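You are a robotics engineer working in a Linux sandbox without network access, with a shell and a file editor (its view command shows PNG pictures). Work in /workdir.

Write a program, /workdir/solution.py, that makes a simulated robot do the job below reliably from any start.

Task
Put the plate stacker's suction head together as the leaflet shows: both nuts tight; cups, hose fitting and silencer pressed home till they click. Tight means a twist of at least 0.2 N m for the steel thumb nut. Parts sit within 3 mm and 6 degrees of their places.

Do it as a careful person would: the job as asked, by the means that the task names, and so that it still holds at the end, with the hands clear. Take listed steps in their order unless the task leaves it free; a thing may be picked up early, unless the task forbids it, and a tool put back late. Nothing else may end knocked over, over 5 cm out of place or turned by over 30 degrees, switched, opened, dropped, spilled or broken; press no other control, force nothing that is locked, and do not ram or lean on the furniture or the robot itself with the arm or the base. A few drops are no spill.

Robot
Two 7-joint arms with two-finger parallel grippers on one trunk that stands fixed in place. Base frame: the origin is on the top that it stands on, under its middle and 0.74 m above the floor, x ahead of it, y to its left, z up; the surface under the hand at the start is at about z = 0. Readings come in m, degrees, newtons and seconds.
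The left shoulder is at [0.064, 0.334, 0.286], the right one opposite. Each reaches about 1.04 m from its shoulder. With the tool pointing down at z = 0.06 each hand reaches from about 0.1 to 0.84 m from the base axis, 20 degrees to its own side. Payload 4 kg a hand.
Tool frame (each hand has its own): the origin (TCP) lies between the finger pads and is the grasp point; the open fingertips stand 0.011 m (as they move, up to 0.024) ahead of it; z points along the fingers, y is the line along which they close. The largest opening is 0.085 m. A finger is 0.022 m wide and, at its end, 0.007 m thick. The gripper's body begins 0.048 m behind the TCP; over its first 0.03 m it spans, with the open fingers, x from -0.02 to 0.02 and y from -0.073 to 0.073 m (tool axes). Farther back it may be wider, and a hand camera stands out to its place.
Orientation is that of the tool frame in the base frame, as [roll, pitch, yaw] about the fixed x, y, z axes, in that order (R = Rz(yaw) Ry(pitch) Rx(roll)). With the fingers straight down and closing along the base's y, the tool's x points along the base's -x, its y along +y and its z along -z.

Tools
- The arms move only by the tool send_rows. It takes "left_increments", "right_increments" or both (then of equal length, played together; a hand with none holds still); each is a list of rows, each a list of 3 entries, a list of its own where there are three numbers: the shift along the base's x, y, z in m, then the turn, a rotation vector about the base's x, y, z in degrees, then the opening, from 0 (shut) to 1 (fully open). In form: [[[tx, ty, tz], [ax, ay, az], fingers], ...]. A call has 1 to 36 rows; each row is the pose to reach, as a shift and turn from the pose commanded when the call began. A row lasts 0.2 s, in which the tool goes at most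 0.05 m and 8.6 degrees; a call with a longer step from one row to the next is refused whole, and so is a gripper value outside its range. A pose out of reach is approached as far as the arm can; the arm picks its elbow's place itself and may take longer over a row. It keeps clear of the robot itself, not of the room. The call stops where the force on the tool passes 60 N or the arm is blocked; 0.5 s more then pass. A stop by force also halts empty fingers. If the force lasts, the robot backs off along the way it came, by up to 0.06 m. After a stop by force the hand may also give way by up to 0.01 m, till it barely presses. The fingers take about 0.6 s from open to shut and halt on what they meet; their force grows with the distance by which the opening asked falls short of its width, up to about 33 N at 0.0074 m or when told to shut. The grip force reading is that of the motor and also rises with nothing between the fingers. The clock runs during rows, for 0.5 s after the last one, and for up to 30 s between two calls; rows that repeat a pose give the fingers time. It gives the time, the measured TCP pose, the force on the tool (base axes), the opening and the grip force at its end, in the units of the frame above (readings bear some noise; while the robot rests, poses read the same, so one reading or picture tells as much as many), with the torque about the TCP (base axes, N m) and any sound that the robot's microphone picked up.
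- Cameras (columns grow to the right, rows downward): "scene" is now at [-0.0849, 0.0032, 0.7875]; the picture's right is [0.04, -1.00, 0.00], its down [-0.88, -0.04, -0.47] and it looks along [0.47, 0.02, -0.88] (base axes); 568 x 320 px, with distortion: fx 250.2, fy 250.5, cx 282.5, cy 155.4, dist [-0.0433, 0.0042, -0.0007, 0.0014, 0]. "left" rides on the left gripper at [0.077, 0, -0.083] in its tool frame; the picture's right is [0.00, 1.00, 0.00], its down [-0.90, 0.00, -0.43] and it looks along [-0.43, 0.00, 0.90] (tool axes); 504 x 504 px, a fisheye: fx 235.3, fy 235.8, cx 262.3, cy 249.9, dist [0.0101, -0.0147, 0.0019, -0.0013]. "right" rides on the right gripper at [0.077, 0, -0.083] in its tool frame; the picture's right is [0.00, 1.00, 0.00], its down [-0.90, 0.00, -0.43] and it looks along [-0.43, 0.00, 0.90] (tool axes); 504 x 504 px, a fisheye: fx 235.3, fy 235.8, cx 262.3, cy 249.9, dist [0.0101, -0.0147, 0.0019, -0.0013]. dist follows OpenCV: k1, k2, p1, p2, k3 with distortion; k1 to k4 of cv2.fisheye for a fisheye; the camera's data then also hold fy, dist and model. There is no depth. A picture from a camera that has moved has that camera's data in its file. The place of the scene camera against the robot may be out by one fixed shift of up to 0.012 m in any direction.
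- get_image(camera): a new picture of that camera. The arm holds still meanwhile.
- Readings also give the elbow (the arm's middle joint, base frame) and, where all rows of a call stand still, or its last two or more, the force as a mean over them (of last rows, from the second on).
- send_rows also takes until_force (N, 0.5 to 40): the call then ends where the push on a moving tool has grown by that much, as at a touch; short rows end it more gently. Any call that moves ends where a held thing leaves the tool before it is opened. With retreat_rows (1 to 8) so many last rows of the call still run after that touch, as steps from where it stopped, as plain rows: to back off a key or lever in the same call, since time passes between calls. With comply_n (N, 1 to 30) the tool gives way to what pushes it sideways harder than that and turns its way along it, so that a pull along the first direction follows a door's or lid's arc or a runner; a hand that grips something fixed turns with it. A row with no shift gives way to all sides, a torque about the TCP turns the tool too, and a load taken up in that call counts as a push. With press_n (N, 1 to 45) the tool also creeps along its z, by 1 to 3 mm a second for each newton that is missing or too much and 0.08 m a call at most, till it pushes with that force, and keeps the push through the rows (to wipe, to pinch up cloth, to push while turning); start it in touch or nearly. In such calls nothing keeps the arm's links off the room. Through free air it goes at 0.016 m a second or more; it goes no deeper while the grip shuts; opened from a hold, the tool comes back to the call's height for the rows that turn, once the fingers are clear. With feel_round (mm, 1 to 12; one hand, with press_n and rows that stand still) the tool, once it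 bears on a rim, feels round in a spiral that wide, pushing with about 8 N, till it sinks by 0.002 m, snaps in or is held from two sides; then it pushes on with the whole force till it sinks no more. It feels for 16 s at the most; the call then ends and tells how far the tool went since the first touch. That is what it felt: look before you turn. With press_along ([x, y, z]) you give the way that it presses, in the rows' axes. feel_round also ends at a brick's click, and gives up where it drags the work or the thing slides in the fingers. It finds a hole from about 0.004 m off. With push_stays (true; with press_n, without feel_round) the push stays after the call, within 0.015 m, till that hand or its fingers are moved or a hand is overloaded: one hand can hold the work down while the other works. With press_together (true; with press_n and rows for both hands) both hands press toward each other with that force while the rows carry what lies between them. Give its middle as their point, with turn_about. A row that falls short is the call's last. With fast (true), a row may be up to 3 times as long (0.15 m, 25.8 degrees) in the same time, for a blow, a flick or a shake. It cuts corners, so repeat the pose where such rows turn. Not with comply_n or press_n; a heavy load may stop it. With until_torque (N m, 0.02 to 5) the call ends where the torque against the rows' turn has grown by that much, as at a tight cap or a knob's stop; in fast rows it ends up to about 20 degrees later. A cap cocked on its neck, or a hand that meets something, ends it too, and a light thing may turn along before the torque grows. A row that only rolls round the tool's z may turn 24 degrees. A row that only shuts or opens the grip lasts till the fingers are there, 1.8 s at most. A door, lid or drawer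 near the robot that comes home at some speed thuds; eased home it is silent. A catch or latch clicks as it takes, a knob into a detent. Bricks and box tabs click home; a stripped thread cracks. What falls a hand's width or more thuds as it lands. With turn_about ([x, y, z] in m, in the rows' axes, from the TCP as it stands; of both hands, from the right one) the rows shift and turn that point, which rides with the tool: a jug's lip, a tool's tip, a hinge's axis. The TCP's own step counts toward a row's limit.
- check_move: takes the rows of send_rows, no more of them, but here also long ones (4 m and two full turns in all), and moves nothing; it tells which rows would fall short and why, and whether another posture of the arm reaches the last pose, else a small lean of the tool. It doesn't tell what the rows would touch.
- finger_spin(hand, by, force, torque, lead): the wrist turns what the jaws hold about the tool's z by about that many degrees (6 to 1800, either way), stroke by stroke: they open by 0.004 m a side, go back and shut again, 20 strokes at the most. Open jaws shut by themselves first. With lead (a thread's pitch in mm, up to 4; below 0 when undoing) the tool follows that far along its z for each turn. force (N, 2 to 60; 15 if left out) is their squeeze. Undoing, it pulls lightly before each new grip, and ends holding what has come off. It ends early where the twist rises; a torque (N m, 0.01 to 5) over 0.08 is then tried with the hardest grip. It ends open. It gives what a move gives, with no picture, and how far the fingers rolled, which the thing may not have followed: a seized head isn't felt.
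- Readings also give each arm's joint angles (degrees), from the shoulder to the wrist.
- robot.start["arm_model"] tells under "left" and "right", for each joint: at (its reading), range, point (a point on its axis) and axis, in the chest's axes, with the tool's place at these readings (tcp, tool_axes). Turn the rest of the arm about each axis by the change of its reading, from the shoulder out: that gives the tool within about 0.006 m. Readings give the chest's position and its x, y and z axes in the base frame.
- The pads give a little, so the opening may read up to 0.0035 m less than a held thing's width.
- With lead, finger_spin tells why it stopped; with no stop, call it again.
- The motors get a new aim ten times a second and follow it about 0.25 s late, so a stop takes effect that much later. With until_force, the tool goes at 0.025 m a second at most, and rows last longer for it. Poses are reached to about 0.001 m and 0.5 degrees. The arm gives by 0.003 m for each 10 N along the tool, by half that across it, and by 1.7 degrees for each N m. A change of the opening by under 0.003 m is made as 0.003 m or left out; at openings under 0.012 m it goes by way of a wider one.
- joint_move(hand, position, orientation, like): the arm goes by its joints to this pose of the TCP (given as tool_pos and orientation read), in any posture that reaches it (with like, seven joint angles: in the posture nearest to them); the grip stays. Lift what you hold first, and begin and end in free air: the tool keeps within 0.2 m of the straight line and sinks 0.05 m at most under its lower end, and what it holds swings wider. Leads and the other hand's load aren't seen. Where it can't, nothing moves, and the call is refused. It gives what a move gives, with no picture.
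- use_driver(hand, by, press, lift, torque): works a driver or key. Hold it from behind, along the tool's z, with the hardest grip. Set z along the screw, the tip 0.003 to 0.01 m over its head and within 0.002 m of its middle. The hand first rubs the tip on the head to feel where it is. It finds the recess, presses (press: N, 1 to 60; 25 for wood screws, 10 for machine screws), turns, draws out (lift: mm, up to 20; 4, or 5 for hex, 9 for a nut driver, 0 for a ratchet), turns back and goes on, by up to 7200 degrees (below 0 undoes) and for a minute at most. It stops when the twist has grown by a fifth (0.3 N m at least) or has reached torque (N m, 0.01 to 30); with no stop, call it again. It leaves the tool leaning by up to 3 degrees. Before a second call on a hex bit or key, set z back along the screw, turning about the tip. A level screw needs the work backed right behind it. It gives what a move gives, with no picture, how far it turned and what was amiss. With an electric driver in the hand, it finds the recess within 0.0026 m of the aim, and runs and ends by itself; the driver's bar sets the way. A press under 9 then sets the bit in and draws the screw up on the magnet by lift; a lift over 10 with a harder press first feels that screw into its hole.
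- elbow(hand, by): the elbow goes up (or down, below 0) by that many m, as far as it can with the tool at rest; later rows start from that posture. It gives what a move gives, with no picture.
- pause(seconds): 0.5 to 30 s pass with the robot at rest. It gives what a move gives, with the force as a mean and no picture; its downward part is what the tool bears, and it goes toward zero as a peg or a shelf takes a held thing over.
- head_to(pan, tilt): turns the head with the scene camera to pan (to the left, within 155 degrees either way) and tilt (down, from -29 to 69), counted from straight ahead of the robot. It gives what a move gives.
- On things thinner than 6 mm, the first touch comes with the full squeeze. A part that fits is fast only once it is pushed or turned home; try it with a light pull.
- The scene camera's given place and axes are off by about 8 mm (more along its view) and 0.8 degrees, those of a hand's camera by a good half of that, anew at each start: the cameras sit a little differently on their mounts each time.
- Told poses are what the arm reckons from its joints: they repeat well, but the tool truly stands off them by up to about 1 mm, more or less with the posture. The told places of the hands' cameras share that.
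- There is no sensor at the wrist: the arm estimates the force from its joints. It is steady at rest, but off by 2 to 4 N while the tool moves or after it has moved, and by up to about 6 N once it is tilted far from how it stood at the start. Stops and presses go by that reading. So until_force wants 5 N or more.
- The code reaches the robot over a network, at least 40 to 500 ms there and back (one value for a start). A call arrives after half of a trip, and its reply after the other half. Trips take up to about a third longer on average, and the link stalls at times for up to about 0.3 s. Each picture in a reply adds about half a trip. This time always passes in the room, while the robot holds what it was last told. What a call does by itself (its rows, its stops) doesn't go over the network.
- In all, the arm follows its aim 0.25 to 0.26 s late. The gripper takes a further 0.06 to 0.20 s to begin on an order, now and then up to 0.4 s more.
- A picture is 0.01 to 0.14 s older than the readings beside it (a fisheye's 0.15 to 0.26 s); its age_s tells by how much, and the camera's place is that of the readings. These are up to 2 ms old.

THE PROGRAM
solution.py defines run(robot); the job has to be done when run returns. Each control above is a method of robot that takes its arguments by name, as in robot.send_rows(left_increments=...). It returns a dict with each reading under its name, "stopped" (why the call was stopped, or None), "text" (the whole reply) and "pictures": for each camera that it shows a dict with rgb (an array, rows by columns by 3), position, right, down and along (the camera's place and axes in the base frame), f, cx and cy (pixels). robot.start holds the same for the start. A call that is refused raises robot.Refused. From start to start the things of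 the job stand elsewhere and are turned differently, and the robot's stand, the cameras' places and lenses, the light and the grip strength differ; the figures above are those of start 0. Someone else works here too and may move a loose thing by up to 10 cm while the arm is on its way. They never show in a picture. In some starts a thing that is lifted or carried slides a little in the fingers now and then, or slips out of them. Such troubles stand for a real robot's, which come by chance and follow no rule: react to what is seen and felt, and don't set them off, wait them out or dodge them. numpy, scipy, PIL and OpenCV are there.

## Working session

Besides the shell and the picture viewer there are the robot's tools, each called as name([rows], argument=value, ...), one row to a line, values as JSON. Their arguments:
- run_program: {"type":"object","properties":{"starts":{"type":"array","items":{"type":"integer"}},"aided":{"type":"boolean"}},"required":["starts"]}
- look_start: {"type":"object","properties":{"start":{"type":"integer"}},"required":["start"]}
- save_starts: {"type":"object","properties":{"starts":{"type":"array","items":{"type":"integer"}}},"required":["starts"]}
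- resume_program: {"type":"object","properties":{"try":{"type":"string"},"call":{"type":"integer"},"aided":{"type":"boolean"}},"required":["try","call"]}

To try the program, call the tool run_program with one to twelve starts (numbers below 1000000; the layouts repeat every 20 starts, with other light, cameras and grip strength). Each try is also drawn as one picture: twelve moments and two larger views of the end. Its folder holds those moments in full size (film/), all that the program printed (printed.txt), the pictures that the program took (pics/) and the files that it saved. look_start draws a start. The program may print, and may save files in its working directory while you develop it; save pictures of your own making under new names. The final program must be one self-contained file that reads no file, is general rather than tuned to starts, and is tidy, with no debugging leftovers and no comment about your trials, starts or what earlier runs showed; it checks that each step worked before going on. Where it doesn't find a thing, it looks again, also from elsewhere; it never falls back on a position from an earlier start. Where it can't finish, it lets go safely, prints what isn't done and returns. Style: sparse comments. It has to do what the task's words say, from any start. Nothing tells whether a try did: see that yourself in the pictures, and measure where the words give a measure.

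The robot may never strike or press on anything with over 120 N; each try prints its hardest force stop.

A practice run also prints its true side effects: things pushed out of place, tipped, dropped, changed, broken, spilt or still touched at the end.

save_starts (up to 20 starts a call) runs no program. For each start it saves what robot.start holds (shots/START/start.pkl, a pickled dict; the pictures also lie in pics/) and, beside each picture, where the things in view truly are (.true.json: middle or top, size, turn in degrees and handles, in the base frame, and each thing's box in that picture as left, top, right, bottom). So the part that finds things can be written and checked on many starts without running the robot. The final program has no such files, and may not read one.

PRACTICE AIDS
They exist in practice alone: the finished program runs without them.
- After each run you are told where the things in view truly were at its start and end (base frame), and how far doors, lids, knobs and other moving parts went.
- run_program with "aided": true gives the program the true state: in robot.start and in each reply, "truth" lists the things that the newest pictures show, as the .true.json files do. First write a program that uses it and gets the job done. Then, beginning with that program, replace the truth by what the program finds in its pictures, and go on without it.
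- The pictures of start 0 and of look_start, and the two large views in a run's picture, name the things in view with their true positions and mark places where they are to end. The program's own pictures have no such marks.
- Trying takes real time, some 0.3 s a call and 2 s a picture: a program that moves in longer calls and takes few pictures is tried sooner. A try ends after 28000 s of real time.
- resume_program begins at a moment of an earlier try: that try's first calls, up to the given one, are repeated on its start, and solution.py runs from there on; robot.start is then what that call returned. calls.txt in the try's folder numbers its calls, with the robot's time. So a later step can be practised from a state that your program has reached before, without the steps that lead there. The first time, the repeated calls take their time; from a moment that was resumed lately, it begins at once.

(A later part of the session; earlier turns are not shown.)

```bash
cd /workdir; cat src/e3_sight.py src/f_arm.py
```

```text
# ---------------------------------------------------------------- finding parts

# Per skin: weight, mean and spread of log brightness, log red/green and log blue/green, all relative to the table.
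LOOKS = {
    TABLE: [(3.0, (0, 0, 0), (0.08, 0.016, 0.022))],
    SHADE: [(0.4, (-0.35, 0.005, -0.01), (0.2, 0.025, 0.04))],
    STEEL: [(0.6, (-0.1, -0.085, 0.19), (0.42, 0.03, 0.05)), (0.4, (-0.55, -0.02, 0.05), (0.28, 0.035, 0.07))],
    DARK: [(1.0, (-0.95, -0.06, 0.16), (0.35, 0.04, 0.08)), (0.3, (-1.8, 0, 0.05), (0.5, 0.1, 0.2))],
    PLEATS: [(0.5, (-0.2, -0.03, 0.08), (0.3, 0.022, 0.04))],
    BRASS: [(0.6, (-0.3, 0.14, -0.7), (0.35, 0.06, 0.22)), (0.4, (-1.1, 0.24, -1.0), (0.5, 0.13, 0.38))],
    BRONZE: [(0.5, (-0.5, 0.22, -0.3), (0.3, 0.07, 0.11))],
    BLUE: [(1.0, (-0.55, -0.55, 0.68), (0.4, 0.16, 0.16))],
    RED: [(1.0, (-0.65, 0.74, -0.4), (0.45, 0.16, 0.22))],
}
MAY_SHOW = [(TABLE, SHADE, 1), (STEEL, SHADE, 1), (STEEL, DARK, 0.6), (STEEL, PLEATS, 0.5), (DARK, STEEL, 0.3), (PLEATS, SHADE, 0.5),
            (PLEATS, STEEL, 0.3), (BRASS, BRONZE, 0.4), (BRONZE, BRASS, 0.2)]
PASSES_FOR = {TABLE: [TABLE], STEEL: [STEEL, DARK, BLUE, PLEATS, TABLE], BLUE: [BLUE, DARK], DARK: [DARK, STEEL],
              PLEATS: [PLEATS, STEEL, DARK], BRASS: [BRASS, BRONZE, DARK], BRONZE: [BRONZE, BRASS],
              RED: [RED, BRONZE, DARK], OTHER: list(range(SHADE))}
RANGE = 0.4


def grown(mask, by):
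    return cv2.dilate(mask.astype(np.uint8), cv2.getStructuringElement(cv2.MORPH_ELLIPSE, (2 * by + 1,) * 2)) > 0


def backdrop(view, shapes):
    """Per pixel the distance to the nearest of the shapes, and its skin."""
    h, w = view.rgb.shape[:2]
    uv = np.stack(np.meshgrid(np.arange(0.5, w, 2), np.arange(0.5, h, 2)), -1)
    rays = view.rays(uv)
    depth, skin = np.full(uv.shape[:2], 9.0, np.float32), np.full(uv.shape[:2], OTHER, np.uint8)
    for shape in shapes + view.robot:
        away, size = shape.pose.p - view.cam.p, np.linalg.norm(shape.half)
        i = np.nonzero(rays @ away > (np.sqrt(away @ away - size ** 2) if away @ away > size ** 2 else -np.inf))
        far = shape.hit(view.cam.p, rays[i])
        skin[i] = np.where(far < depth[i], shape.skin, skin[i])
        depth[i] = np.minimum(far, depth[i])
    skin[~view.inside(uv, 3)], depth[~view.inside(uv, 3)] = OTHER, 0
    return [cv2.resize(layer, (w, h), interpolation=cv2.INTER_NEAREST) for layer in (depth, skin)]


def skin_odds(view, table):
    """How likely each pixel shows each skin, with the light taken from the table around it."""
    log = np.log(view.rgb + 4)
    colour = np.dstack([log.mean(-1), log[..., 0] - log[..., 1], log[..., 2] - log[..., 1]])
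    colour -= np.median(colour[table], 0)
    plain = np.float32(table & (np.abs(colour) < (0.45, 0.04, 0.055)).all(-1))[..., None]
    small = cv2.resize(np.dstack([colour * plain, plain]), (63, 63), interpolation=cv2.INTER_AREA)
    light = cv2.resize(cv2.GaussianBlur(small, (0, 0), 2.5), colour.shape[1::-1])
    colour -= light[..., :3] / (light[..., 3:] + 0.02)
    odds = np.array([sum(weight / np.prod(spread) * np.exp(-0.5 * (((colour - np.float32(mean)) / np.float32(spread)) ** 2).sum(-1))
                         for weight, mean, spread in LOOKS[skin]) for skin in sorted(LOOKS)], np.float32)
    odds /= odds.sum(0) + 0.02
    mixed = odds.copy()
    for skin, look, share in MAY_SHOW:
        mixed[skin] += share * odds[look]
    return mixed[:SHADE]


def appraise(view, shapes):
    """Notes in the view how much each pixel speaks for each skin and against what the shapes would show there."""
    view.depth, skin = backdrop(view, shapes)
    table = (skin == TABLE) & (view.depth < 0.6)
    odds = skin_odds(view, table if table.sum() > 500 else skin != OTHER)
    near = {s: grown(skin == s, 7 if s == OTHER else 2) for s in PASSES_FOR}
    passes = np.zeros(odds.shape, bool)
    for s, mask in near.items():
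        passes[PASSES_FOR[s]] |= mask
    passes[[STEEL, DARK, PLEATS]] |= near[BLUE] & near[TABLE]
    expected = np.where(passes, odds, 0).max(0)
    view.gain = np.float16(np.log(odds + 0.05) - np.log(expected + 0.05))
    view.gain[:, skin == OTHER] = 0
    view.table = np.float16(odds[TABLE])
    return view


def paint(view, kind, pose):
    """The pixels that the part would cover in the picture, and their skins."""
    uv = view.project(pose(kind.pieces))
    corner = np.floor(uv.min((0, 1))).astype(int)
    w, h = np.ceil(uv.max((0, 1))).astype(int) - corner + 1
    patch = np.zeros((h, w), np.uint8)
    eye = pose.local(view.cam.p)[2]
    for i in np.argsort([-abs((a[1] + b[1]) / 2 - eye) for a, b, _ in kind.sections]):
        cv2.fillConvexPoly(patch, cv2.convexHull(np.int32((uv[i] - corner) * 16)), kind.sections[i][2], shift=4)
    rows, columns = np.nonzero(patch)
    return rows + corner[1], columns + corner[0], patch[rows, columns]


def evidence(view, kind, pose, shifts, taken=None):
    """The gain of each pixel of the part for each shift of it; nan where it is hidden."""
    middle = pose(kind.length / 2 * EZ)
    rows, columns, skins = paint(view, kind, pose)
    thin = 1 + len(rows) // 500
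    du, dv = np.int32(np.round(view.project(middle + shifts) - view.project(middle))).T
    h, w = view.depth.shape
    at = np.clip(rows[::thin] + dv[:, None], 0, h - 1), np.clip(columns[::thin] + du[:, None], 0, w - 1)
    gain = np.float32(view.gain[skins[::thin], at[0], at[1]])
    hidden = view.depth[at] < np.linalg.norm(middle - view.cam.p) - 0.6 * np.abs(kind.pieces).max() - 0.005
    return np.where(hidden if taken is None else hidden | taken[at], np.nan, gain), thin


def support(views, kind, pose, shifts, taken):
    total = np.zeros(len(shifts))
    for view in views:
        gain, thin = evidence(view, kind, pose, shifts, taken.get(view))
        total += np.nansum(gain, 1) * thin
    return total


def verdict(view, part):
    """Whether the part shows where it is believed to be: its mean gain, or None where the view cannot tell."""
    if not watching([view], part.middle):
        return None
    gain = evidence(view, part.kind, part.pose, grid(0.002, 0.001))[0]
    gain = gain[np.nansum(gain, 1).argmax()]
    telling = np.abs(np.nan_to_num(gain)) > 0.5
    return float(gain[telling].mean()) if telling.mean() > 0.4 else None


def watching(views, point):
    found = []
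    for view in views:
        uv, far = view.project(point), np.linalg.norm(point - view.cam.p)
        if far < RANGE and view.inside(uv, 15) and view.depth[int(uv[1]), int(uv[0])] > far - 0.02:
            found.append(view)
    return found


def witnesses(views, part):
    """The newest view, and the three nearest of the others that show something at the part's place."""
    near = sorted(watching(views[1:], part.middle), key=lambda view: np.linalg.norm(view.cam.p - part.middle))
    return views[:1] + list(itertools.islice((view for view in near if (verdict(view, part) or 0) > -1), 3))


def covered(view, parts):
    mask = np.zeros(view.depth.shape, bool)
    for part in parts:
        if view.inside(view.project(part.middle), -80):
            rows, columns, _ = paint(view, part.kind, part.pose)
            mask[np.clip(rows, 0, mask.shape[0] - 1), np.clip(columns, 0, mask.shape[1] - 1)] = True
    return mask


def blobs(view, parts):
    """Patches that neither the station nor a known part accounts for: their ray, area and share of each skin."""
    odd = (view.gain[1:].max(0) > 1.5) & ~grown(covered(view, parts), 3) & (view.depth < RANGE)
    odd = cv2.morphologyEx(np.uint8(odd), cv2.MORPH_CLOSE, np.ones((3, 3), np.uint8))
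    odd = cv2.morphologyEx(odd, cv2.MORPH_OPEN, np.ones((3, 3), np.uint8))
    n, labels, stats, centres = cv2.connectedComponentsWithStats(odd)
    for i in 1 + np.argsort(-stats[1:, 4]):
        mask = labels == i
        area = stats[i, 4] * (np.median(view.depth[mask]) / view.f[0]) ** 2
        if area > 1.1e-4:
            yield view.rays(centres[i]), area, np.bincount(view.gain[1:, mask].argmax(0) + 1, minlength=8) / mask.sum()


def levels(fixtures, point):
    """Heights of the tops under and next to a point."""
    rays = unit(np.array([(x, y, -1) for x in (-0.004, 0, 0.004) for y in (-0.004, 0, 0.004)]))
    tops = 2 + np.min([s.hit(np.r_[point[:2], 2], rays) for s in fixtures if s.skin != OTHER], 0) * rays[:, 2]
    return {round(z, 3) for z in tops if -0.01 < z < 0.08}


def identify(views, ray, kinds, fixtures, others):
    """The resting part of one of the kinds that best accounts for what the first view shows along the ray."""
    first, taken = views[0], {}
    taken[first] = covered(first, others)

    def at_height(z):
        return first.cam.p + ray * (z - first.cam.p[2]) / min(ray[2], -0.1)

    floors = [z for z in set().union(*(levels(fixtures, at_height(z)) for z in (0.01, 0.025, 0.04, 0.06, 0.08)))
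              if z in levels(fixtures, at_height(z + 0.012))]
    guesses = []
    for kind in kinds:
        shifts = grid(0.05, 0.005) if kind is PLATE else grid(0.014, 0.002)
        for rest, z in itertools.product(kind.rests(), floors + [0.012] * (kind is PLATE)):
            pose = rest.shifted(at_height(z + rest(kind.length / 2 * EZ)[2]) * (1, 1, 0) + z * EZ)
            total = support([first], kind, pose, shifts, taken)
            guesses.append((total.max(), Part(kind, pose.shifted(shifts[total.argmax()]))))
    if not guesses:
        return None
    guesses.sort(key=lambda guess: -guess[0])
    views = witnesses(views, guesses[0][1])
    taken.update({view: covered(view, others) for view in views[1:]})
    best, found, tried = 0.0, None, collections.Counter()
    for total, part in guesses:
        sort = part.kind, round(part.pose.axis[2])
        tried[sort] += 1
        if tried[sort] <= 4 and total > 0.55 * guesses[0][0]:
            total = settle(views, part, taken) * np.mean([sharpness(view, part) for view in views])
            total *= 1 if part.pose.axis[2] > 0.9 else 0.9
            if total > best:
                best, found = total, part
                part.range = min(np.linalg.norm(view.cam.p - part.middle) for view in views) if len(views) > 2 else RANGE
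    return found


def settle(views, part, taken):
    """Shifts and turns the part on its support to where the views back it best."""
    for reach, yaws in ((0.006, (0,)), (0.002, (0, -7, 7)), (0.001, (0, -3, 3))):
        shifts = grid(reach, 0.001)
        level = abs(part.pose.axis[2]) > 0.99 and part.kind is not PLATE
        poses = [part.moved(np.r_[0, 0, 0, 0, 0, np.radians(yaw) * (0.3 if part.kind is PLATE else 1)]) for yaw in yaws[:1 if level else 3]]
        totals = np.array([support(views, part.kind, pose, shifts, taken) for pose in poses])
        i, k = np.unravel_index(totals.argmax(), totals.shape)
        part.pose = poses[i].shifted(shifts[k])
    return totals.max()


def sharpness(view, part):
    """How much of the part's outline lies on edges of the picture, from 0 to 1."""
    points, tangents = part_edges(view, part.kind, part.pose, [])
    if len(points) < 10:
        return 0.5
    steps = view.steps(*view.normals(part.pose(points), tangents @ part.pose.R.T), np.array([-0.7, 0, 0.7])).max(1)
    return float((steps / (steps + 8)).mean())


def likely_kinds(area, shares):
    if area > 0.0016 and shares[[STEEL, DARK]].sum() > 0.7:
        return [PLATE]
    kinds = [BUSH, SILENCER] * int(shares[BRASS] + shares[BRONZE] > 0.25) + [CUP] * int(shares[RED] > 0.25)
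    return kinds + [FITTING] * int(shares[BLUE] > 0.15) + [NUT, FILTER, STEM] * int(shares[[STEEL, DARK, PLEATS]].sum() > 0.6)


def part_edges(view, kind, pose, shapes):
    points, tangents = kind.edges(pose.local(view.cam.p))
    seen = view.in_sight(pose(points), shapes) & view.in_sight(pose(points), [s.placed(pose) for s in kind.core], 0.0004)
    return points[seen], tangents[seen]


def refine(views, part, spread, shapes, reaches=(3, 2, 1.5)):
    """Fits the part's outline to the views; all but the first may be off by a little. Returns the share that fits."""
    def place(v, i):
        return part.moved(v).shifted(v[3 + 3 * i:6 + 3 * i] * (i > 0)), views[i].cam

    spread = np.r_[spread, [0.0005] * 3 * (len(views) - 1)]
    v, share = fit_edges(views, place, lambda v, i: part_edges(views[i], part.kind, place(v, i)[0], shapes),
                         np.zeros(len(spread)), spread, reaches)
    part.pose = part.moved(v)
    return share


def measure(views, part, others, shapes):
    """Pins down the pose of a resting part; one that lies may also lean on something."""
    views = witnesses(views, part)
    taken = {view: covered(view, others) for view in views}
    kind, spread = part.kind, np.r_[0.002, 0.002, 0.0004, np.radians([0.3, 0.3, 3])]
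    if abs(part.pose.axis[2]) < 0.95:
        centred = kind.resting(part.pose.R)
        floor = part.middle - centred(kind.length / 2 * EZ)
        level = unit(np.cross(EZ, part.pose.axis))
        props = [s for s in shapes if top_of(s) > floor[2] + 0.002]
        propped = clearance(props, part.pose(kind.pieces).reshape(1, -1, 3))[0] < 0.002
        options = [Part(kind, kind.resting(turn(np.radians(lean) * level) @ part.pose.R).shifted(floor))
                   for lean in ((0, 8, -8, 16, -16, 24, -24, 32, -32) if propped else (0,))]
        scores = [settle(views, option, taken) * np.mean([sharpness(view, option) for view in views]) for option in options]
        part.pose = options[np.argmax(np.multiply(scores, np.r_[1.08, np.ones(len(scores) - 1)]))].pose
        spread = np.r_[0.002, 0.002, 0.0007, np.radians([2, 2, 4] if propped else [0.5, 0.5, 4])]
    elif kind is not STEM:
        settle(views, part, taken)
    return refine(views[:3], part, spread, shapes)


def shows_at(view, part, shapes):
    """Whether the part's outline shows in the picture at its height, give or take a little."""
    trial = Part(part.kind, part.pose)
    share = refine([view], trial, np.r_[0.0007, 0.0007, 0.002, np.radians([1, 1, 0.3])], shapes, (2.5, 1.5))
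    return share > 0.45 and np.linalg.norm(trial.middle - part.middle) < 0.0022


def bar_offset(view, station, shapes):
    """How far the bar shows from where it is reckoned to be; this takes out the error of the arm's posture."""
    visible = station_edges(view, station, bar_outline(), shapes)
    v, share = fit_edges([view], lambda v, i: (station.shifted(v), view.cam), lambda v, i: visible, np.zeros(3),
                         [0.001] * 3, (2.5, 1.5))
    return v if share > 0.5 and len(visible[0]) > 40 else np.zeros(3)


def find_leaflet(views, station):
    """The middle of the leaflet's lower edge: there is table in front of it and beside it, but not on it."""
    slope = turn(np.radians(30) * EY)
    edge = [(0, y, 0.004) for y in np.linspace(-0.2, 0.2, 21)]
    sides = np.array([(0, y, z) for y in (-0.21, 0.21) for z in np.linspace(0.01, 0.08, 8)])
    inner = np.vstack([np.add(edge, 0.004 * EZ), sides * (1, 0.975, 1)]) @ slope.T
    outer = np.vstack([np.add(edge, -0.008 * EX), (sides * (1, 1.025, 1)) @ slope.T])
    pose, best = station * Pose((0.24, 0, 0)), 0.0
    for shifts, yaws in ((grid(0.12, 0.008), range(-16, 17, 2)), (grid(0.008, 0.002), (-1, -0.5, 0, 0.5, 1))):
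        scores = np.zeros((len(yaws), len(shifts)))
        for view, (i, yaw) in itertools.product(views, enumerate(yaws)):
            turned = Pose(pose.p, about_z(yaw) @ pose.R)
            table = np.float32(view.table) * (view.depth > 0.12) * (view.depth < 2)
            clear = np.float32(view.depth > 0.12)
            a, b = (view.project(turned(points) + shifts[:, None]) for points in (outer, inner))
            scores[i] += ((sample(table, a) - sample(table, b)) * sample(clear, a) * sample(clear, b)).sum(1)
        i, k = np.unravel_index(scores.argmax(), scores.shape)
        pose, best = Pose(pose.p + shifts[k], about_z(yaws[i]) @ pose.R), scores.max()
    return pose if best > 25 else None


# ---------------------------------------------------------------- one arm

class Arm:
    """Poses are in the frame of the measured station; bias leads from the arm's own readings to it.

    held is the part in the hand, with its pose in the tool's frame.
    """

    def __init__(self, robot, side):
        self.robot, self.side = robot, side
        self.chain = Chain(robot.start['arm_model'][side], np.array(robot.start['chest position']))
        self.bias = np.zeros(3)
        self.read(robot.start)
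        self.aim, self.grip = self.told, 1.0
        self.mount = Pose(CAMERA_AT, (self.told.inv() * camera_pose(robot.start['pictures'][side])).R)
        self.held, self.parked, self.snapped = None, False, False

    def read(self, reply):
        def of(name):
            return reply[f'{self.side}_{name}']
        self.reply = reply
        self.told = Pose(of('tool_pos'), Rotation.from_euler('xyz', of('orientation'), degrees=True).as_matrix())
        self.q = np.radians(of('joint angles'))
        self.width, self.force = of('grip_width'), np.array(of('wrist_force'))

    @property
    def pose(self):
        return self.told.shifted(self.bias)

    @property
    def goal(self):
        return self.aim.shifted(self.bias)

    def call(self, control, aim, **arguments):
        try:
            reply = getattr(self.robot, control)(**arguments)
        except self.robot.Refused as refusal:
            raise Refusal(f'{control} was refused: {refusal}') from None
        self.read(reply)
        self.parked = False
        self.snapped |= 'snap' in str(reply.get('heard'))
        astray = aim is None or reply['stopped'] or any('out of reach' in key for key in reply)
        self.aim = self.told if astray else aim
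        if self.held and (self.width < 0.004 or 'left the tool' in str(reply['stopped'])):
            self.held = None
            raise Trouble('it slipped out of the fingers')
        return reply

    def rows(self, goal, step):
        shift, twist = goal.p - self.goal.p, np.degrees(rotvec(goal.R @ self.aim.R.T))
        n = int(np.clip(np.ceil(max(np.linalg.norm(shift) / step, np.linalg.norm(twist) / 6)), 1, 30))
        return [[(shift * k / n).tolist(), (twist * k / n).tolist(), self.grip] for k in range(1, n + 1)]

    def line(self, goal, step=0.025, hold=0, **options):
        rows = self.rows(goal, step)
        aim = None if 'press_n' in options else goal.shifted(-self.bias)
        return self.call('send_rows', aim, **{f'{self.side}_increments': rows + rows[-1:] * hold}, **options)

    def descend(self, goal, force=8):
        """Goes on till it bears on something; returns how far above the goal that was."""
        self.line(goal, 0.003, until_force=force)
        return self.pose.p[2] - goal.p[2]

    def press(self, force, **options):
        return self.line(self.goal, hold=4, press_n=force, press_along=[0, 0, -1], **options)

    def rise(self, height):
        return self.line(self.goal.shifted(height * EZ), 0.012)

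    def set_width(self, width):
        self.grip = float(np.clip(width / 0.085, 0, 1))
        return self.line(self.goal)

    def swing(self, q):
        pose = self.chain.pose(q)
        orientation = Rotation.from_matrix(pose.R).as_euler('xyz', degrees=True)
        return self.call('joint_move', pose, hand=self.side, position=pose.p.tolist(), orientation=orientation.tolist(),
                         like=np.degrees(q).tolist())

    def column(self):
        return rod(self.chain.foot * (1, 1, 0), self.chain.foot + 0.175 * EZ, 0.047, pad=0.004)

    def upright(self):
        """The room that the upper arm takes when it is parked."""
        return rod(self.chain.foot + 0.1 * EZ, self.chain.foot + 0.56 * EZ, 0.062)

    def shapes(self):
        points = self.chain.forward(self.q[None])[0][0]
        return [self.column(), rod(points[1], points[3], 0.058), rod(points[3], points[5], 0.055),
                rod(points[5], self.pose((0, 0, -0.1)), 0.048), block((-40, 100), (-75, 75), (-170, 24)).placed(self.pose)]

    def spheres(self, width=None):
        points, radii = gripper_spheres(self.width if width is None else width)
        extra = np.vstack([s.surface(0.012) for s in self.held.shapes()]) if self.held else np.zeros((0, 3))
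        return np.vstack([points, extra]), np.r_[radii, np.zeros(len(extra))]
```

```bash
cd /workdir; cat src/g_cell.py src/h_planner.py
```

```text
# ---------------------------------------------------------------- moving about the station

SWIVELS = (0, 25, -25, 50, -50, 75, -75)


def stack(poses):
    return np.array([pose.p for pose in poses]), np.array([pose.R for pose in poses])


def spread_out(points, p, R):
    return points @ R.transpose(0, 2, 1) + p[:, None]


def between(a, b, step, joints=7):
    return np.linspace(a, b, int(np.abs(b - a)[:joints].max() / step) + 2)


class Cell:
    """Both arms, what stands around them, and moves that keep clear of it."""

    def __init__(self, robot):
        self.robot = robot
        self.arms = [Arm(robot, 'left'), Arm(robot, 'right')]
        self.station = self.plate = None
        self.fixtures = POST + UNSEEN
        self.leaflet = []
        self.parts, self.views, self.failed = [], [], []

    def other(self, arm):
        return self.arms[arm is self.arms[0]]

    def scenery(self, but=()):
        return self.fixtures + self.leaflet + [s for part in self.parts if part not in but for s in part.shapes()]

    def obstacles(self, arm, but=()):
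        rival = self.other(arm)
        return self.scenery(but) + [rival.column(), rival.upright()]

    def loose(self, kind=None):
        return [part for part in self.parts if not part.fixed and kind in (None, part.kind)]

    def observe(self, view):
        """Brings the list of loose parts up to date with a new picture."""
        appraise(view, self.scenery(self.loose()))
        self.views = [view] + self.views[:19]
        for part in self.loose():
            score = verdict(view, part)
            far = np.linalg.norm(part.middle - view.cam.p) / part.range
            if score is not None and (score < -0.3 or (not part.sure and far < (1.1 if score < 0.8 else 0.9))):
                self.parts.remove(part)
                if score > -1.5:
                    self.recognise(unit(part.middle - view.cam.p), next(k for k in ALIKE if part.kind in k))
        for ray, area, shares in blobs(view, self.loose()):
            self.recognise(ray, likely_kinds(area, shares))
        return view

    def recognise(self, ray, kinds):
        part = identify(self.views, ray, kinds, self.scenery(self.loose()), self.loose())
        if part and (verdict(self.views[0], part) or 0) > 0.8:
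            if all(shape.distance(part.middle) > 0.002 for other in self.parts for shape in other.shapes()):
                self.parts.append(part)

    def limb_gap(self, arm, q, shapes):
        points = arm.chain.forward(q)[0]
        return clearance(shapes + [BEHIND_POST], *limb_spheres(points), enough=0.06)

    def postures(self, arm, poses, rises, near=None):
        """For each pose the best joint angles at the last of the rises above it, and their cost."""
        chain, (p, R) = arm.chain, stack(poses)
        q, good = chain.postures(p, R, SWIVELS)
        n = q.shape[1]
        q, good, p, R = q.reshape(-1, 7), good.ravel(), np.repeat(p, n, 0), np.repeat(R, n, 0)
        cost = np.where(good, 0.5 * np.abs(q[:, 2]) + 0.15 * np.abs(q[:, 4]) + 0.3 * (q[:, 5] < 0), np.inf)
        shapes = self.fixtures + self.leaflet + [self.other(arm).column(), self.other(arm).upright()]
        for rise in (0, *rises):
            i = np.flatnonzero(np.isfinite(cost) & (chain.margins(q).min(1) > 0))
            if not len(i):
                return q[::n], np.full(len(poses), np.inf)
            q[i], reached = chain.track(q[i], p[i] + rise * EZ, R[i])
            margin, gap = chain.margins(q[i]), self.limb_gap(arm, q[i], shapes)
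            penalty = (np.maximum(1 - margin / (25, 15, 25, 10, 25, 15, 25), 0) ** 2).sum(1) + (0.06 - gap) * 10
            good = reached & (margin > (6, 6, 6, 1.5, 6, 4, 6)).all(1) & (gap > 0.01)
            cost, before = np.full(len(q), np.inf), cost
            cost[i] = np.where(good, before[i] + penalty / (1 + len(rises)), np.inf)
        cost += 0.12 * np.abs(q - (arm.q if near is None else near)).max(1)
        best = cost.reshape(-1, n).argmin(1) + n * np.arange(len(poses))
        return q[best], cost[best]

    def gaps(self, arm, q):
        """How far the arm and its load stay from all else in each of the postures."""
        points, _, R = arm.chain.forward(q)
        shapes = self.scenery() + self.other(arm).shapes()
        local, radii = arm.spheres()
        hand = clearance(shapes + [arm.column()], spread_out(local, points[:, -1], R), radii)
        return np.minimum(hand, self.limb_gap(arm, q, shapes))

    def detours(self, arm, q):
        """Postures around q through which a way may lead: higher up, tucked in and swung aside."""
        chain, rises = arm.chain, np.array([0.05, 0.12, 0.22])[:, None]
        pose = chain.pose(q)
        higher = chain.track(np.tile(q, (3, 1)), pose.p + rises * EZ, np.tile(pose.R, (3, 1, 1)), 6)[0]
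        tucked = np.r_[q[0], np.radians([-5, 0, 95, 0, 90]), q[6]]
        swung = [p + np.radians([pan, 0, 0, 0, 0, 0, 0]) for p in (*higher, tucked) for pan in (0, 20, -20, 50, -50)]
        swung = np.clip(swung, chain.low + 0.04, chain.high - 0.04)
        return swung[self.gaps(arm, swung) > 0.012]

    def waypoints(self, arm, goal):
        """The shortest clear way to a posture, in pieces that the robot will not bend much."""
        nodes = np.vstack([arm.q, goal, self.detours(arm, arm.q), self.detours(arm, goal)])
        lengths = np.linalg.norm((nodes[:, None] - nodes) * (1, 1, 1, 1, 0.5, 0.5, 0.3), axis=-1) + 0.2
        needs = np.minimum(self.gaps(arm, nodes) - 0.002, 0.02)

        @functools.cache
        def clear(i, k):
            return self.gaps(arm, between(nodes[i], nodes[k], 0.04)).min() >= min(needs[i], max(needs[k], 0))

        while True:
            before, way = dijkstra(lengths, indices=0, return_predecessors=True)[1], [1]
            if before[1] < 0:
                raise Trouble(f'there is no clear way for the {arm.side} arm')
            while way[0]:
                way.insert(0, before[way[0]])
            blocked = next((leg for leg in zip(way, way[1:]) if not clear(*leg)), None)
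            if not blocked:
                return [q for i, k in zip(way, way[1:]) for q in between(nodes[i], nodes[k], 1.1, 6)[1:]]
            lengths[blocked] = np.inf

    def travel(self, arm, goal):
        """Goes by the joints to a posture in free air, after the other arm has made way."""
        if not self.other(arm).parked:
            self.park(self.other(arm))
        self.follow(arm, goal)

    def follow(self, arm, goal):
        """Where the robot refuses a joint move, a piece of the same way is gone in rows."""
        for _ in range(10):
            try:
                for q in self.waypoints(arm, goal):
                    if arm.swing(q)['stopped']:
                        raise Trouble(arm.reply['stopped'])
                return
            except Refusal:
                far = np.abs(q - arm.q).max()
                if arm.line(arm.chain.pose(arm.q + (q - arm.q) * min(1, 0.3 / far)), 0.015)['stopped']:
                    raise Trouble(arm.reply['stopped']) from None
                if far < 0.3 and np.allclose(q, goal):
                    return
        raise Trouble(f'the {arm.side} arm does not get there')

    def park(self, arm):
        side = np.sign(arm.chain.foot[1]) * arm.chain.signs[0]
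        self.follow(arm, np.r_[np.radians([85 * side, 0, 0, 100, 0, 80]), np.clip(arm.q[6], -2.6, 2.6)])
        arm.parked = True

    def look(self, arm):
        """A picture from the arm's camera at rest."""
        picture = self.robot.get_image(camera=arm.side)['pictures'][arm.side]
        own = [s.placed(arm.pose) for s in sum(gripper_shapes(arm.width), [])]
        body = own + [arm.column()] + self.other(arm).shapes()
        return View(picture, arm.pose * arm.mount, arm.pose, arm.width, body)

    def vantage(self, arm, point, distance, avoid=()):
        """A posture from which the camera sees the point well, from another side than the places to avoid."""
        poses, costs = [], []
        for yaw, tilt, aside in itertools.product(range(0, 360, 30), (-25, -10, 5, 20), (0.0, 0.35)):
            R = attitude(yaw, tilt)
            ray = R @ turn(aside * EY) @ arm.mount.axis
            poses.append(Pose(point - distance * ray - R @ arm.mount.p, R))
            same = sum(max(0.0, 1 - angle(ray, point - place) / 30) for place in avoid)
            costs.append((angle(ray, -EZ) / 40) ** 2 + 0.3 * aside + abs(tilt) / 150 + 2 * same)
        p, R = stack(poses)
        shapes = self.obstacles(arm) + [arm.column()]
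        local, radii = arm.spheres(0.085)
        free = clearance(shapes, spread_out(local, p, R), radii) > 0.02
        back = unit(p + R @ arm.mount.p - point)
        blocked = sum(np.any([s.hit(point + 0.02 * d + 0.012 * EZ, back) < distance for s in self.fixtures + shapes[-6:]], 0)
                      for d in (EX, -EX, EY, -EY))
        q, cost = self.postures(arm, poses, ())
        cost = np.where(free, cost + costs + 0.4 * blocked, np.inf)
        return q[cost.argmin()], cost.min()

    def look_at(self, point, distance, avoid=()):
        options = [(*self.vantage(arm, point, distance, avoid), arm) for arm in self.arms if not arm.held]
        for q, cost, arm in sorted(options, key=lambda option: option[1] + 0.5 * option[2].parked):
            if np.isfinite(cost):
                with contextlib.suppress(Trouble):
                    self.travel(arm, q)
                    if arm.width < 0.08:
                        arm.set_width(0.085)
                    return self.observe(self.look(arm))
        return None

    def find_station(self):
        """Finds the blue fixture plate roughly with the scene camera."""
        self.park(self.arms[1])
        self.park(self.arms[0])
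        for pan in (None, 0, 35, -35):
            if pan is not None:
                self.robot.head_to(pan=pan, tilt=62)
            picture = self.robot.get_image(camera='scene')['pictures']['scene']
            pose = rough_station(View(picture, camera_pose(picture)))
            if pose:
                return self.set_station(pose)
        raise Trouble('the fixture was not found')

    def set_station(self, pose):
        self.station = pose
        self.fixtures = POST + [s.placed(pose) for s in FIXTURES]
        self.leaflet = leaflet_shapes(pose * Pose((0.24, 0, 0)), spare=0.04)

    def calibrate(self, arm, first):
        """Measures from turned views of the bar how the camera sits on the hand, and where the bar is for this arm."""
        views = []
        side = np.sign(arm.chain.foot[1])
        for yaw, y, z, tilt in ((0, 0.0, 0.13, 0), (90, 0.0, 0.15, 0), (180, 0.0, 0.13, 0), (150, 0.02, 0.17, -15)):
            poses = [self.station * Pose((0, y * side + dy, z), attitude(yaw * s, tilt)) for s in (1, -1) for dy in (0, -0.05 * side)]
            q, cost = self.postures(arm, poses, ())
            if np.isfinite(cost.min()):
                self.travel(arm, q[(cost + (0, 0.5, 0, 0.5)).argmin()])
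                arm.set_width(0.085)
                views.append(self.look(arm))
        if len(views) < 3:
            raise Trouble('the bar is out of reach')
        mount, bar, share = fit_mount(views, arm.mount, self.station)
        if share < 0.6:
            raise Trouble('the bar does not show as expected')
        arm.mount = mount
        if first:
            self.set_station(Pose(bar.p * (1, 1, 0), bar.R))
        arm.bias = arm.bias + self.station.p - bar.p
        for view in views:
            view.cam = view.tool.shifted(self.station.p - bar.p) * mount
        return views

    def survey(self):
        self.find_station()
        views = [view for arm in self.arms for view in self.calibrate(arm, arm is self.arms[0])]
        leaflet = find_leaflet([appraise(view, self.fixtures) for view in views], self.station)
        if leaflet:
            self.leaflet = leaflet_shapes(leaflet)
        self.parts = [Part(STEM, self.station * Pose(place), True) for place in STEM_RACK]
        self.plate = Part(PLATE, self.station * PLATE_REST, True)
        self.plate.fixed = True
        self.parts.append(self.plate)
        for view in views:
            self.observe(view)

    def search(self, kind, near):
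        """Looks over the table, from near outward and then again from other sides, till a part of the kind shows."""
        spots = self.station(np.array(list(itertools.product((-0.3, -0.14, 0.0, 0.15, 0.3), np.linspace(-0.5, 0.5, 6), [0]))))
        spots = sorted([near * (1, 1, 0), *spots], key=lambda spot: np.linalg.norm(spot - near))
        places = collections.defaultdict(list)
        for distance, (i, spot) in itertools.product((0.27, 0.22), enumerate(spots)):
            if self.loose(kind):
                return
            view = self.look_at(spot, distance, places[i])
            if view:
                places[i].append(view.cam.p)


# ---------------------------------------------------------------- choosing how to take a part and set it down

HOVER = 0.05


class Stance:
    """One way to have the tool at a part: the part's pose, the tool's, the opening, and the posture above it."""

    def __init__(self, part, tool, opening, cost):
        self.part, self.tool, self.opening, self.cost, self.q = part, tool, opening, cost, None


class Plan:
    """Its aim is to seat the part, to stage it on the table or to drag it; onward is the cost of what remains."""

    def __init__(self, aim, arm, grasp, pick, place):
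        self.aim, self.arm, self.grasp, self.pick, self.place, self.onward = aim, arm, grasp, pick, place, 20.0
        self.cost = grasp.cost + pick.cost + place.cost + 0.4 * arm.parked


def rolled(kind, pose):
    """The poses that a part's symmetry makes equal; on a lying part some have their y axis level."""
    if kind is not PLATE:
        y = unit(np.cross(EZ, pose.axis)) if abs(pose.axis[2]) < 0.97 else unit(np.cross(pose.axis, EX))
        pose = Pose(pose.p, np.column_stack([np.cross(y, pose.axis), y, pose.axis]))
    return [pose * Pose(R=about_z(roll)) for roll in kind.rolls]


def verticals(poses):
    return np.array([np.r_[pose.R[2], pose.p[2]] for pose in poses]).reshape(-1, 4)


def leanings(ups, grasp):
    """The cost of the hand's lean for each of the part's verticals; inf where it leans too far or meets the table."""
    _, y, z = (ups[:, :3] @ grasp.tool.R).T
    low = (ups[:, :3] @ grasp.corners.T).min(1) + ups[:, 3]
    return np.where((z < -0.45) & (np.abs(y) < 0.3) & (low > 0.0009), 1.5 * (1 + z) + 4 * np.abs(y), np.inf)


def free_stances(grasp, poses, shapes, margins=(0.0,), shift=None):
    """Those of the part's poses at which the hand, open by a margin, can come down from above and go on by shift."""
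    leans = leanings(verticals(poses), grasp)
    pairs, best = [(poses[i], poses[i] * grasp.tool) for i in np.flatnonzero(np.isfinite(leans))], {}
    way = [rise * EZ for rise in (0, 0.006, 0.016, 0.03, HOVER)]
    way += [] if shift is None else [*np.linspace(0.2 * shift, shift, 5), shift + 0.02 * EZ, shift + HOVER * EZ]
    for rank, margin in enumerate(margins if pairs else ()):
        opening = min(0.085, grasp.width + 2 * margin)
        local, radii = gripper_spheres(opening)
        p, R = stack([tool for _, tool in pairs])
        points = spread_out(local, p, R)
        raised = [s for s in shapes if s.skin != TABLE]
        gaps = np.array([clearance(raised, points + offset, radii + 0.003 * (radii > 0.01), 0.012) for offset in way])
        for i in np.flatnonzero((gaps.min(0) > 0.0009) & ((points[..., 2] - radii).min(1) > 0.0007)):
            cost = 1.5 * (1 - min(gaps[1:, i].min() / 0.007, 1)) ** 2 + 0.4 * rank + leans[np.isfinite(leans)][i]
            if i not in best or cost < best[i].cost:
                best[i] = Stance(*pairs[i], opening, cost)
    return list(best.values())


def best_stance(cell, arm, stances, rise, near=None):
    if not stances:
        return None
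    p, R = stack([s.tool for s in stances])
    local, radii = gripper_spheres(stances[0].opening)
    points = spread_out(local[radii > 0], p, R)
    columns = [a.column() for a in cell.arms] + [cell.other(arm).upright()]
    gaps = np.minimum(*(clearance(columns, points + up * EZ, radii[radii > 0]) for up in (0, rise)))
    q, cost = cell.postures(arm, [s.tool for s in stances], (rise / 2, rise), near)
    cost = np.where(gaps > 0.004, cost + [s.cost for s in stances] + 30 * (0.03 - gaps), np.inf)
    for failed in cell.failed:
        cost += 1.5 * (np.linalg.norm(p - failed.p, axis=1) < 0.03) * ((R * failed.R).sum((1, 2)) > 2.7)
    i = cost.argmin()
    if not np.isfinite(cost[i]):
        return None
    chosen = Stance(stances[i].part, stances[i].tool, stances[i].opening, cost[i])
    chosen.q = q[i]
    return chosen


def best_hand(cell, stances):
    options = [(arm, stance) for arm in cell.arms for stance in [best_stance(cell, arm, stances, HOVER)] if stance]
    return min(options, key=lambda option: option[1].cost + option[0].parked, default=(None, None))


def free_spots(cell, part, toward):
    """Places on the table with room around them, the handiest first and well apart from each other."""
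    room = part.kind.size + 0.06
    spots = cell.station(grid(0.45, 0.025))
    shapes = [s for s in cell.scenery([part]) if s.skin != TABLE] + [arm.column() for arm in cell.arms]
    gaps = clearance(shapes, spots[:, None] + 0.008 * EZ, enough=room)
    reach = np.array([np.abs(np.linalg.norm((spots - arm.chain.foot)[:, :2], axis=1) - 0.45) for arm in cell.arms])
    cost = 8 * (room - gaps) + np.maximum(reach - 0.12, 0).sum(0) + 0.5 * np.linalg.norm(spots - toward, axis=1)
    cost[(gaps < room - 0.04) | (TABLE_TOP.distance(cell.station.local(spots) - 0.05 * EZ) > -0.049)] = np.inf
    while np.isfinite(cost.min()):
        spot = spots[cost.argmin()]
        cost[np.linalg.norm(spots - spot, axis=1) < 0.1] = np.inf
        yield spot


class Planner:
    """Ways to bring one part somewhere with one hand, from where it is or from any of the given poses."""

    def __init__(self, cell, part, poses=None):
        self.cell, self.part, self.kind, self.shapes = cell, part, part.kind, cell.scenery([part])
        self.starts = [start for pose in poses or [part.pose] for start in rolled(part.kind, pose)]
        self.picks = functools.cache(self.picks)

    def picks(self, grasp):
        stances = free_stances(grasp, self.starts, self.shapes, (0.007, 0.004, 0.002))
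        return [(arm, pick) for arm in self.cell.arms for pick in [best_stance(self.cell, arm, stances, HOVER)] if pick]

    def plan(self, aim, choices, goals, rise=HOVER):
        """The cheapest way to one of the goal poses, coming down from rise above it. A few of each list of grasps are tried."""
        ends, least, plans = [pose for goal in goals for pose in rolled(self.kind, goal)], {}, []
        sides = verticals(self.starts), verticals(ends)
        for grasps in choices:
            costs = ((g, g.cost + sum(leanings(ups, g).min(initial=np.inf) for ups in sides)) for g in grasps)
            least.update(itertools.islice((entry for entry in costs if np.isfinite(entry[1])), 0, 5, 2))
        for grasp in sorted(least, key=least.get):
            if len(plans) > 9 or any(plan.cost < least[grasp] + 0.8 for plan in plans):
                break
            poses = [pose.shifted(grasp.short * EZ) for pose in ends]
            places = free_stances(grasp, poses, self.shapes, (0.003,)) if self.picks(grasp) else []
            for arm, pick in self.picks(grasp) if places else ():
                place = best_stance(self.cell, arm, places, rise, pick.q)
                plans += [Plan(aim, arm, grasp, pick, place)] if place else []
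        return min(plans, key=lambda plan: plan.cost, default=None)

    def seating(self, seat):
        return self.plan('seat', self.kind.seating_grasps(), [self.cell.station * seat.pose], seat.rise)

    def setting_down(self, goals):
        return self.plan('stage', self.kind.staging_grasps(), goals)

    def staging(self, seat):
        """A plan that sets the part down on the table where and how it is best seated from, or else stood up from."""
        spots = list(itertools.islice(free_spots(self.cell, self.part, self.cell.station(seat.pose.p)), 7))
        plans, (upright, lying) = [], self.kind.steady_rests()
        let_go = [self.kind.tipped(rest) for rest in lying] if self.part.pose.axis[2] < -0.7 else lying
        for rests, goals in ((upright, upright), (lying, let_go)):
            anyhow = self.setting_down([goal.shifted(spot) for goal in goals for spot in spots[:3]])
            for spot in spots if anyhow else ():
                there = Planner(self.cell, self.part, [rest.shifted(spot) for rest in rests])
                onward = there.seating(seat) or rests is lying and there.setting_down([rest.shifted(spot) for rest in upright])
                if not onward:
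                    continue
                i = np.argmax([rest.axis @ onward.pick.part.axis for rest in rests])
                plan = self.setting_down([goals[i].shifted(spot)])
                if plan:
                    plan.onward = onward.cost + 4 * (onward.aim == 'stage')
                    plans.append(plan)
                    if plan.onward < 4 or len(plans) > 2:
                        return min(plans, key=lambda plan: plan.onward + 0.5 * plan.cost)
        return min(plans, key=lambda plan: plan.onward + 0.5 * plan.cost, default=anyhow)

    def ways_out(self):
        """Level shifts that keep the part off everything, first those that leave it the most room."""
        points = np.vstack([shape.surface(0.005) for shape in self.part.shapes()])
        shapes = [s for s in self.shapes if top_of(s) > points[:, 2].min() + 0.003] + [arm.column() for arm in self.cell.arms]
        shifts = np.array([far * about_z(yaw) @ EX for far in (0.02, 0.04, 0.065) for yaw in range(0, 360, 15)])
        gaps = np.array([clearance(shapes, points + share * shifts[:, None], enough=0.05) for share in np.linspace(0, 1, 9)])
        ends = self.cell.station.local(self.part.middle + shifts) * (1, 1, 0) - 0.04 * EZ
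        free = (gaps.min(0) > min(gaps[0, 0], 0) - 0.001) & (TABLE_TOP.distance(ends) < -0.039)
        return [shifts[i] for i in np.argsort(0.1 * np.linalg.norm(shifts, axis=1) - gaps[-1]) if free[i]]

    def dragging(self):
        """A plan that draws the part into the open with the shut fingertips on its top."""
        body, heights = self.part.shapes(), np.arange(0.003, self.kind.length, 0.005)
        above = self.part.pose(heights[:, None] * EZ) * (1, 1, 0) + EZ
        tops = {tuple(np.round(p - (min(s.hit(p, -EZ) for s in body) - 0.0012) * EZ, 4)) for p in above}
        poses = [Pose(top, about_z(yaw)) for top in tops for yaw in range(0, 360, 15)]
        for shift, tilt in itertools.product(self.ways_out()[:12], (0, 25, -25, 45)):
            grasp = Grasp(tool_at(attitude(0, tilt), 0.0, 0.0, -11 * np.sign(tilt), 0), 0.0)
            stances = free_stances(grasp, [s.part for s in free_stances(grasp, poses, body)], self.shapes, shift=shift)
            for stance in stances:
                stance.cost += 30 * np.linalg.norm(stance.part.p - self.part.middle)
            arm, pick = best_hand(self.cell, stances)
            if pick:
                return Plan('drag', arm, grasp, pick, Stance(self.part.pose.shifted(shift), pick.tool.shifted(shift), 0.0, 0.0))
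        return None

    def best(self, seat):
        direct = self.seating(seat)
        staged = None if direct and direct.cost < 5.5 else self.staging(seat)
        if direct and not (staged and staged.onward + 1.2 < direct.cost):
            return direct
        return staged or self.dragging()
```

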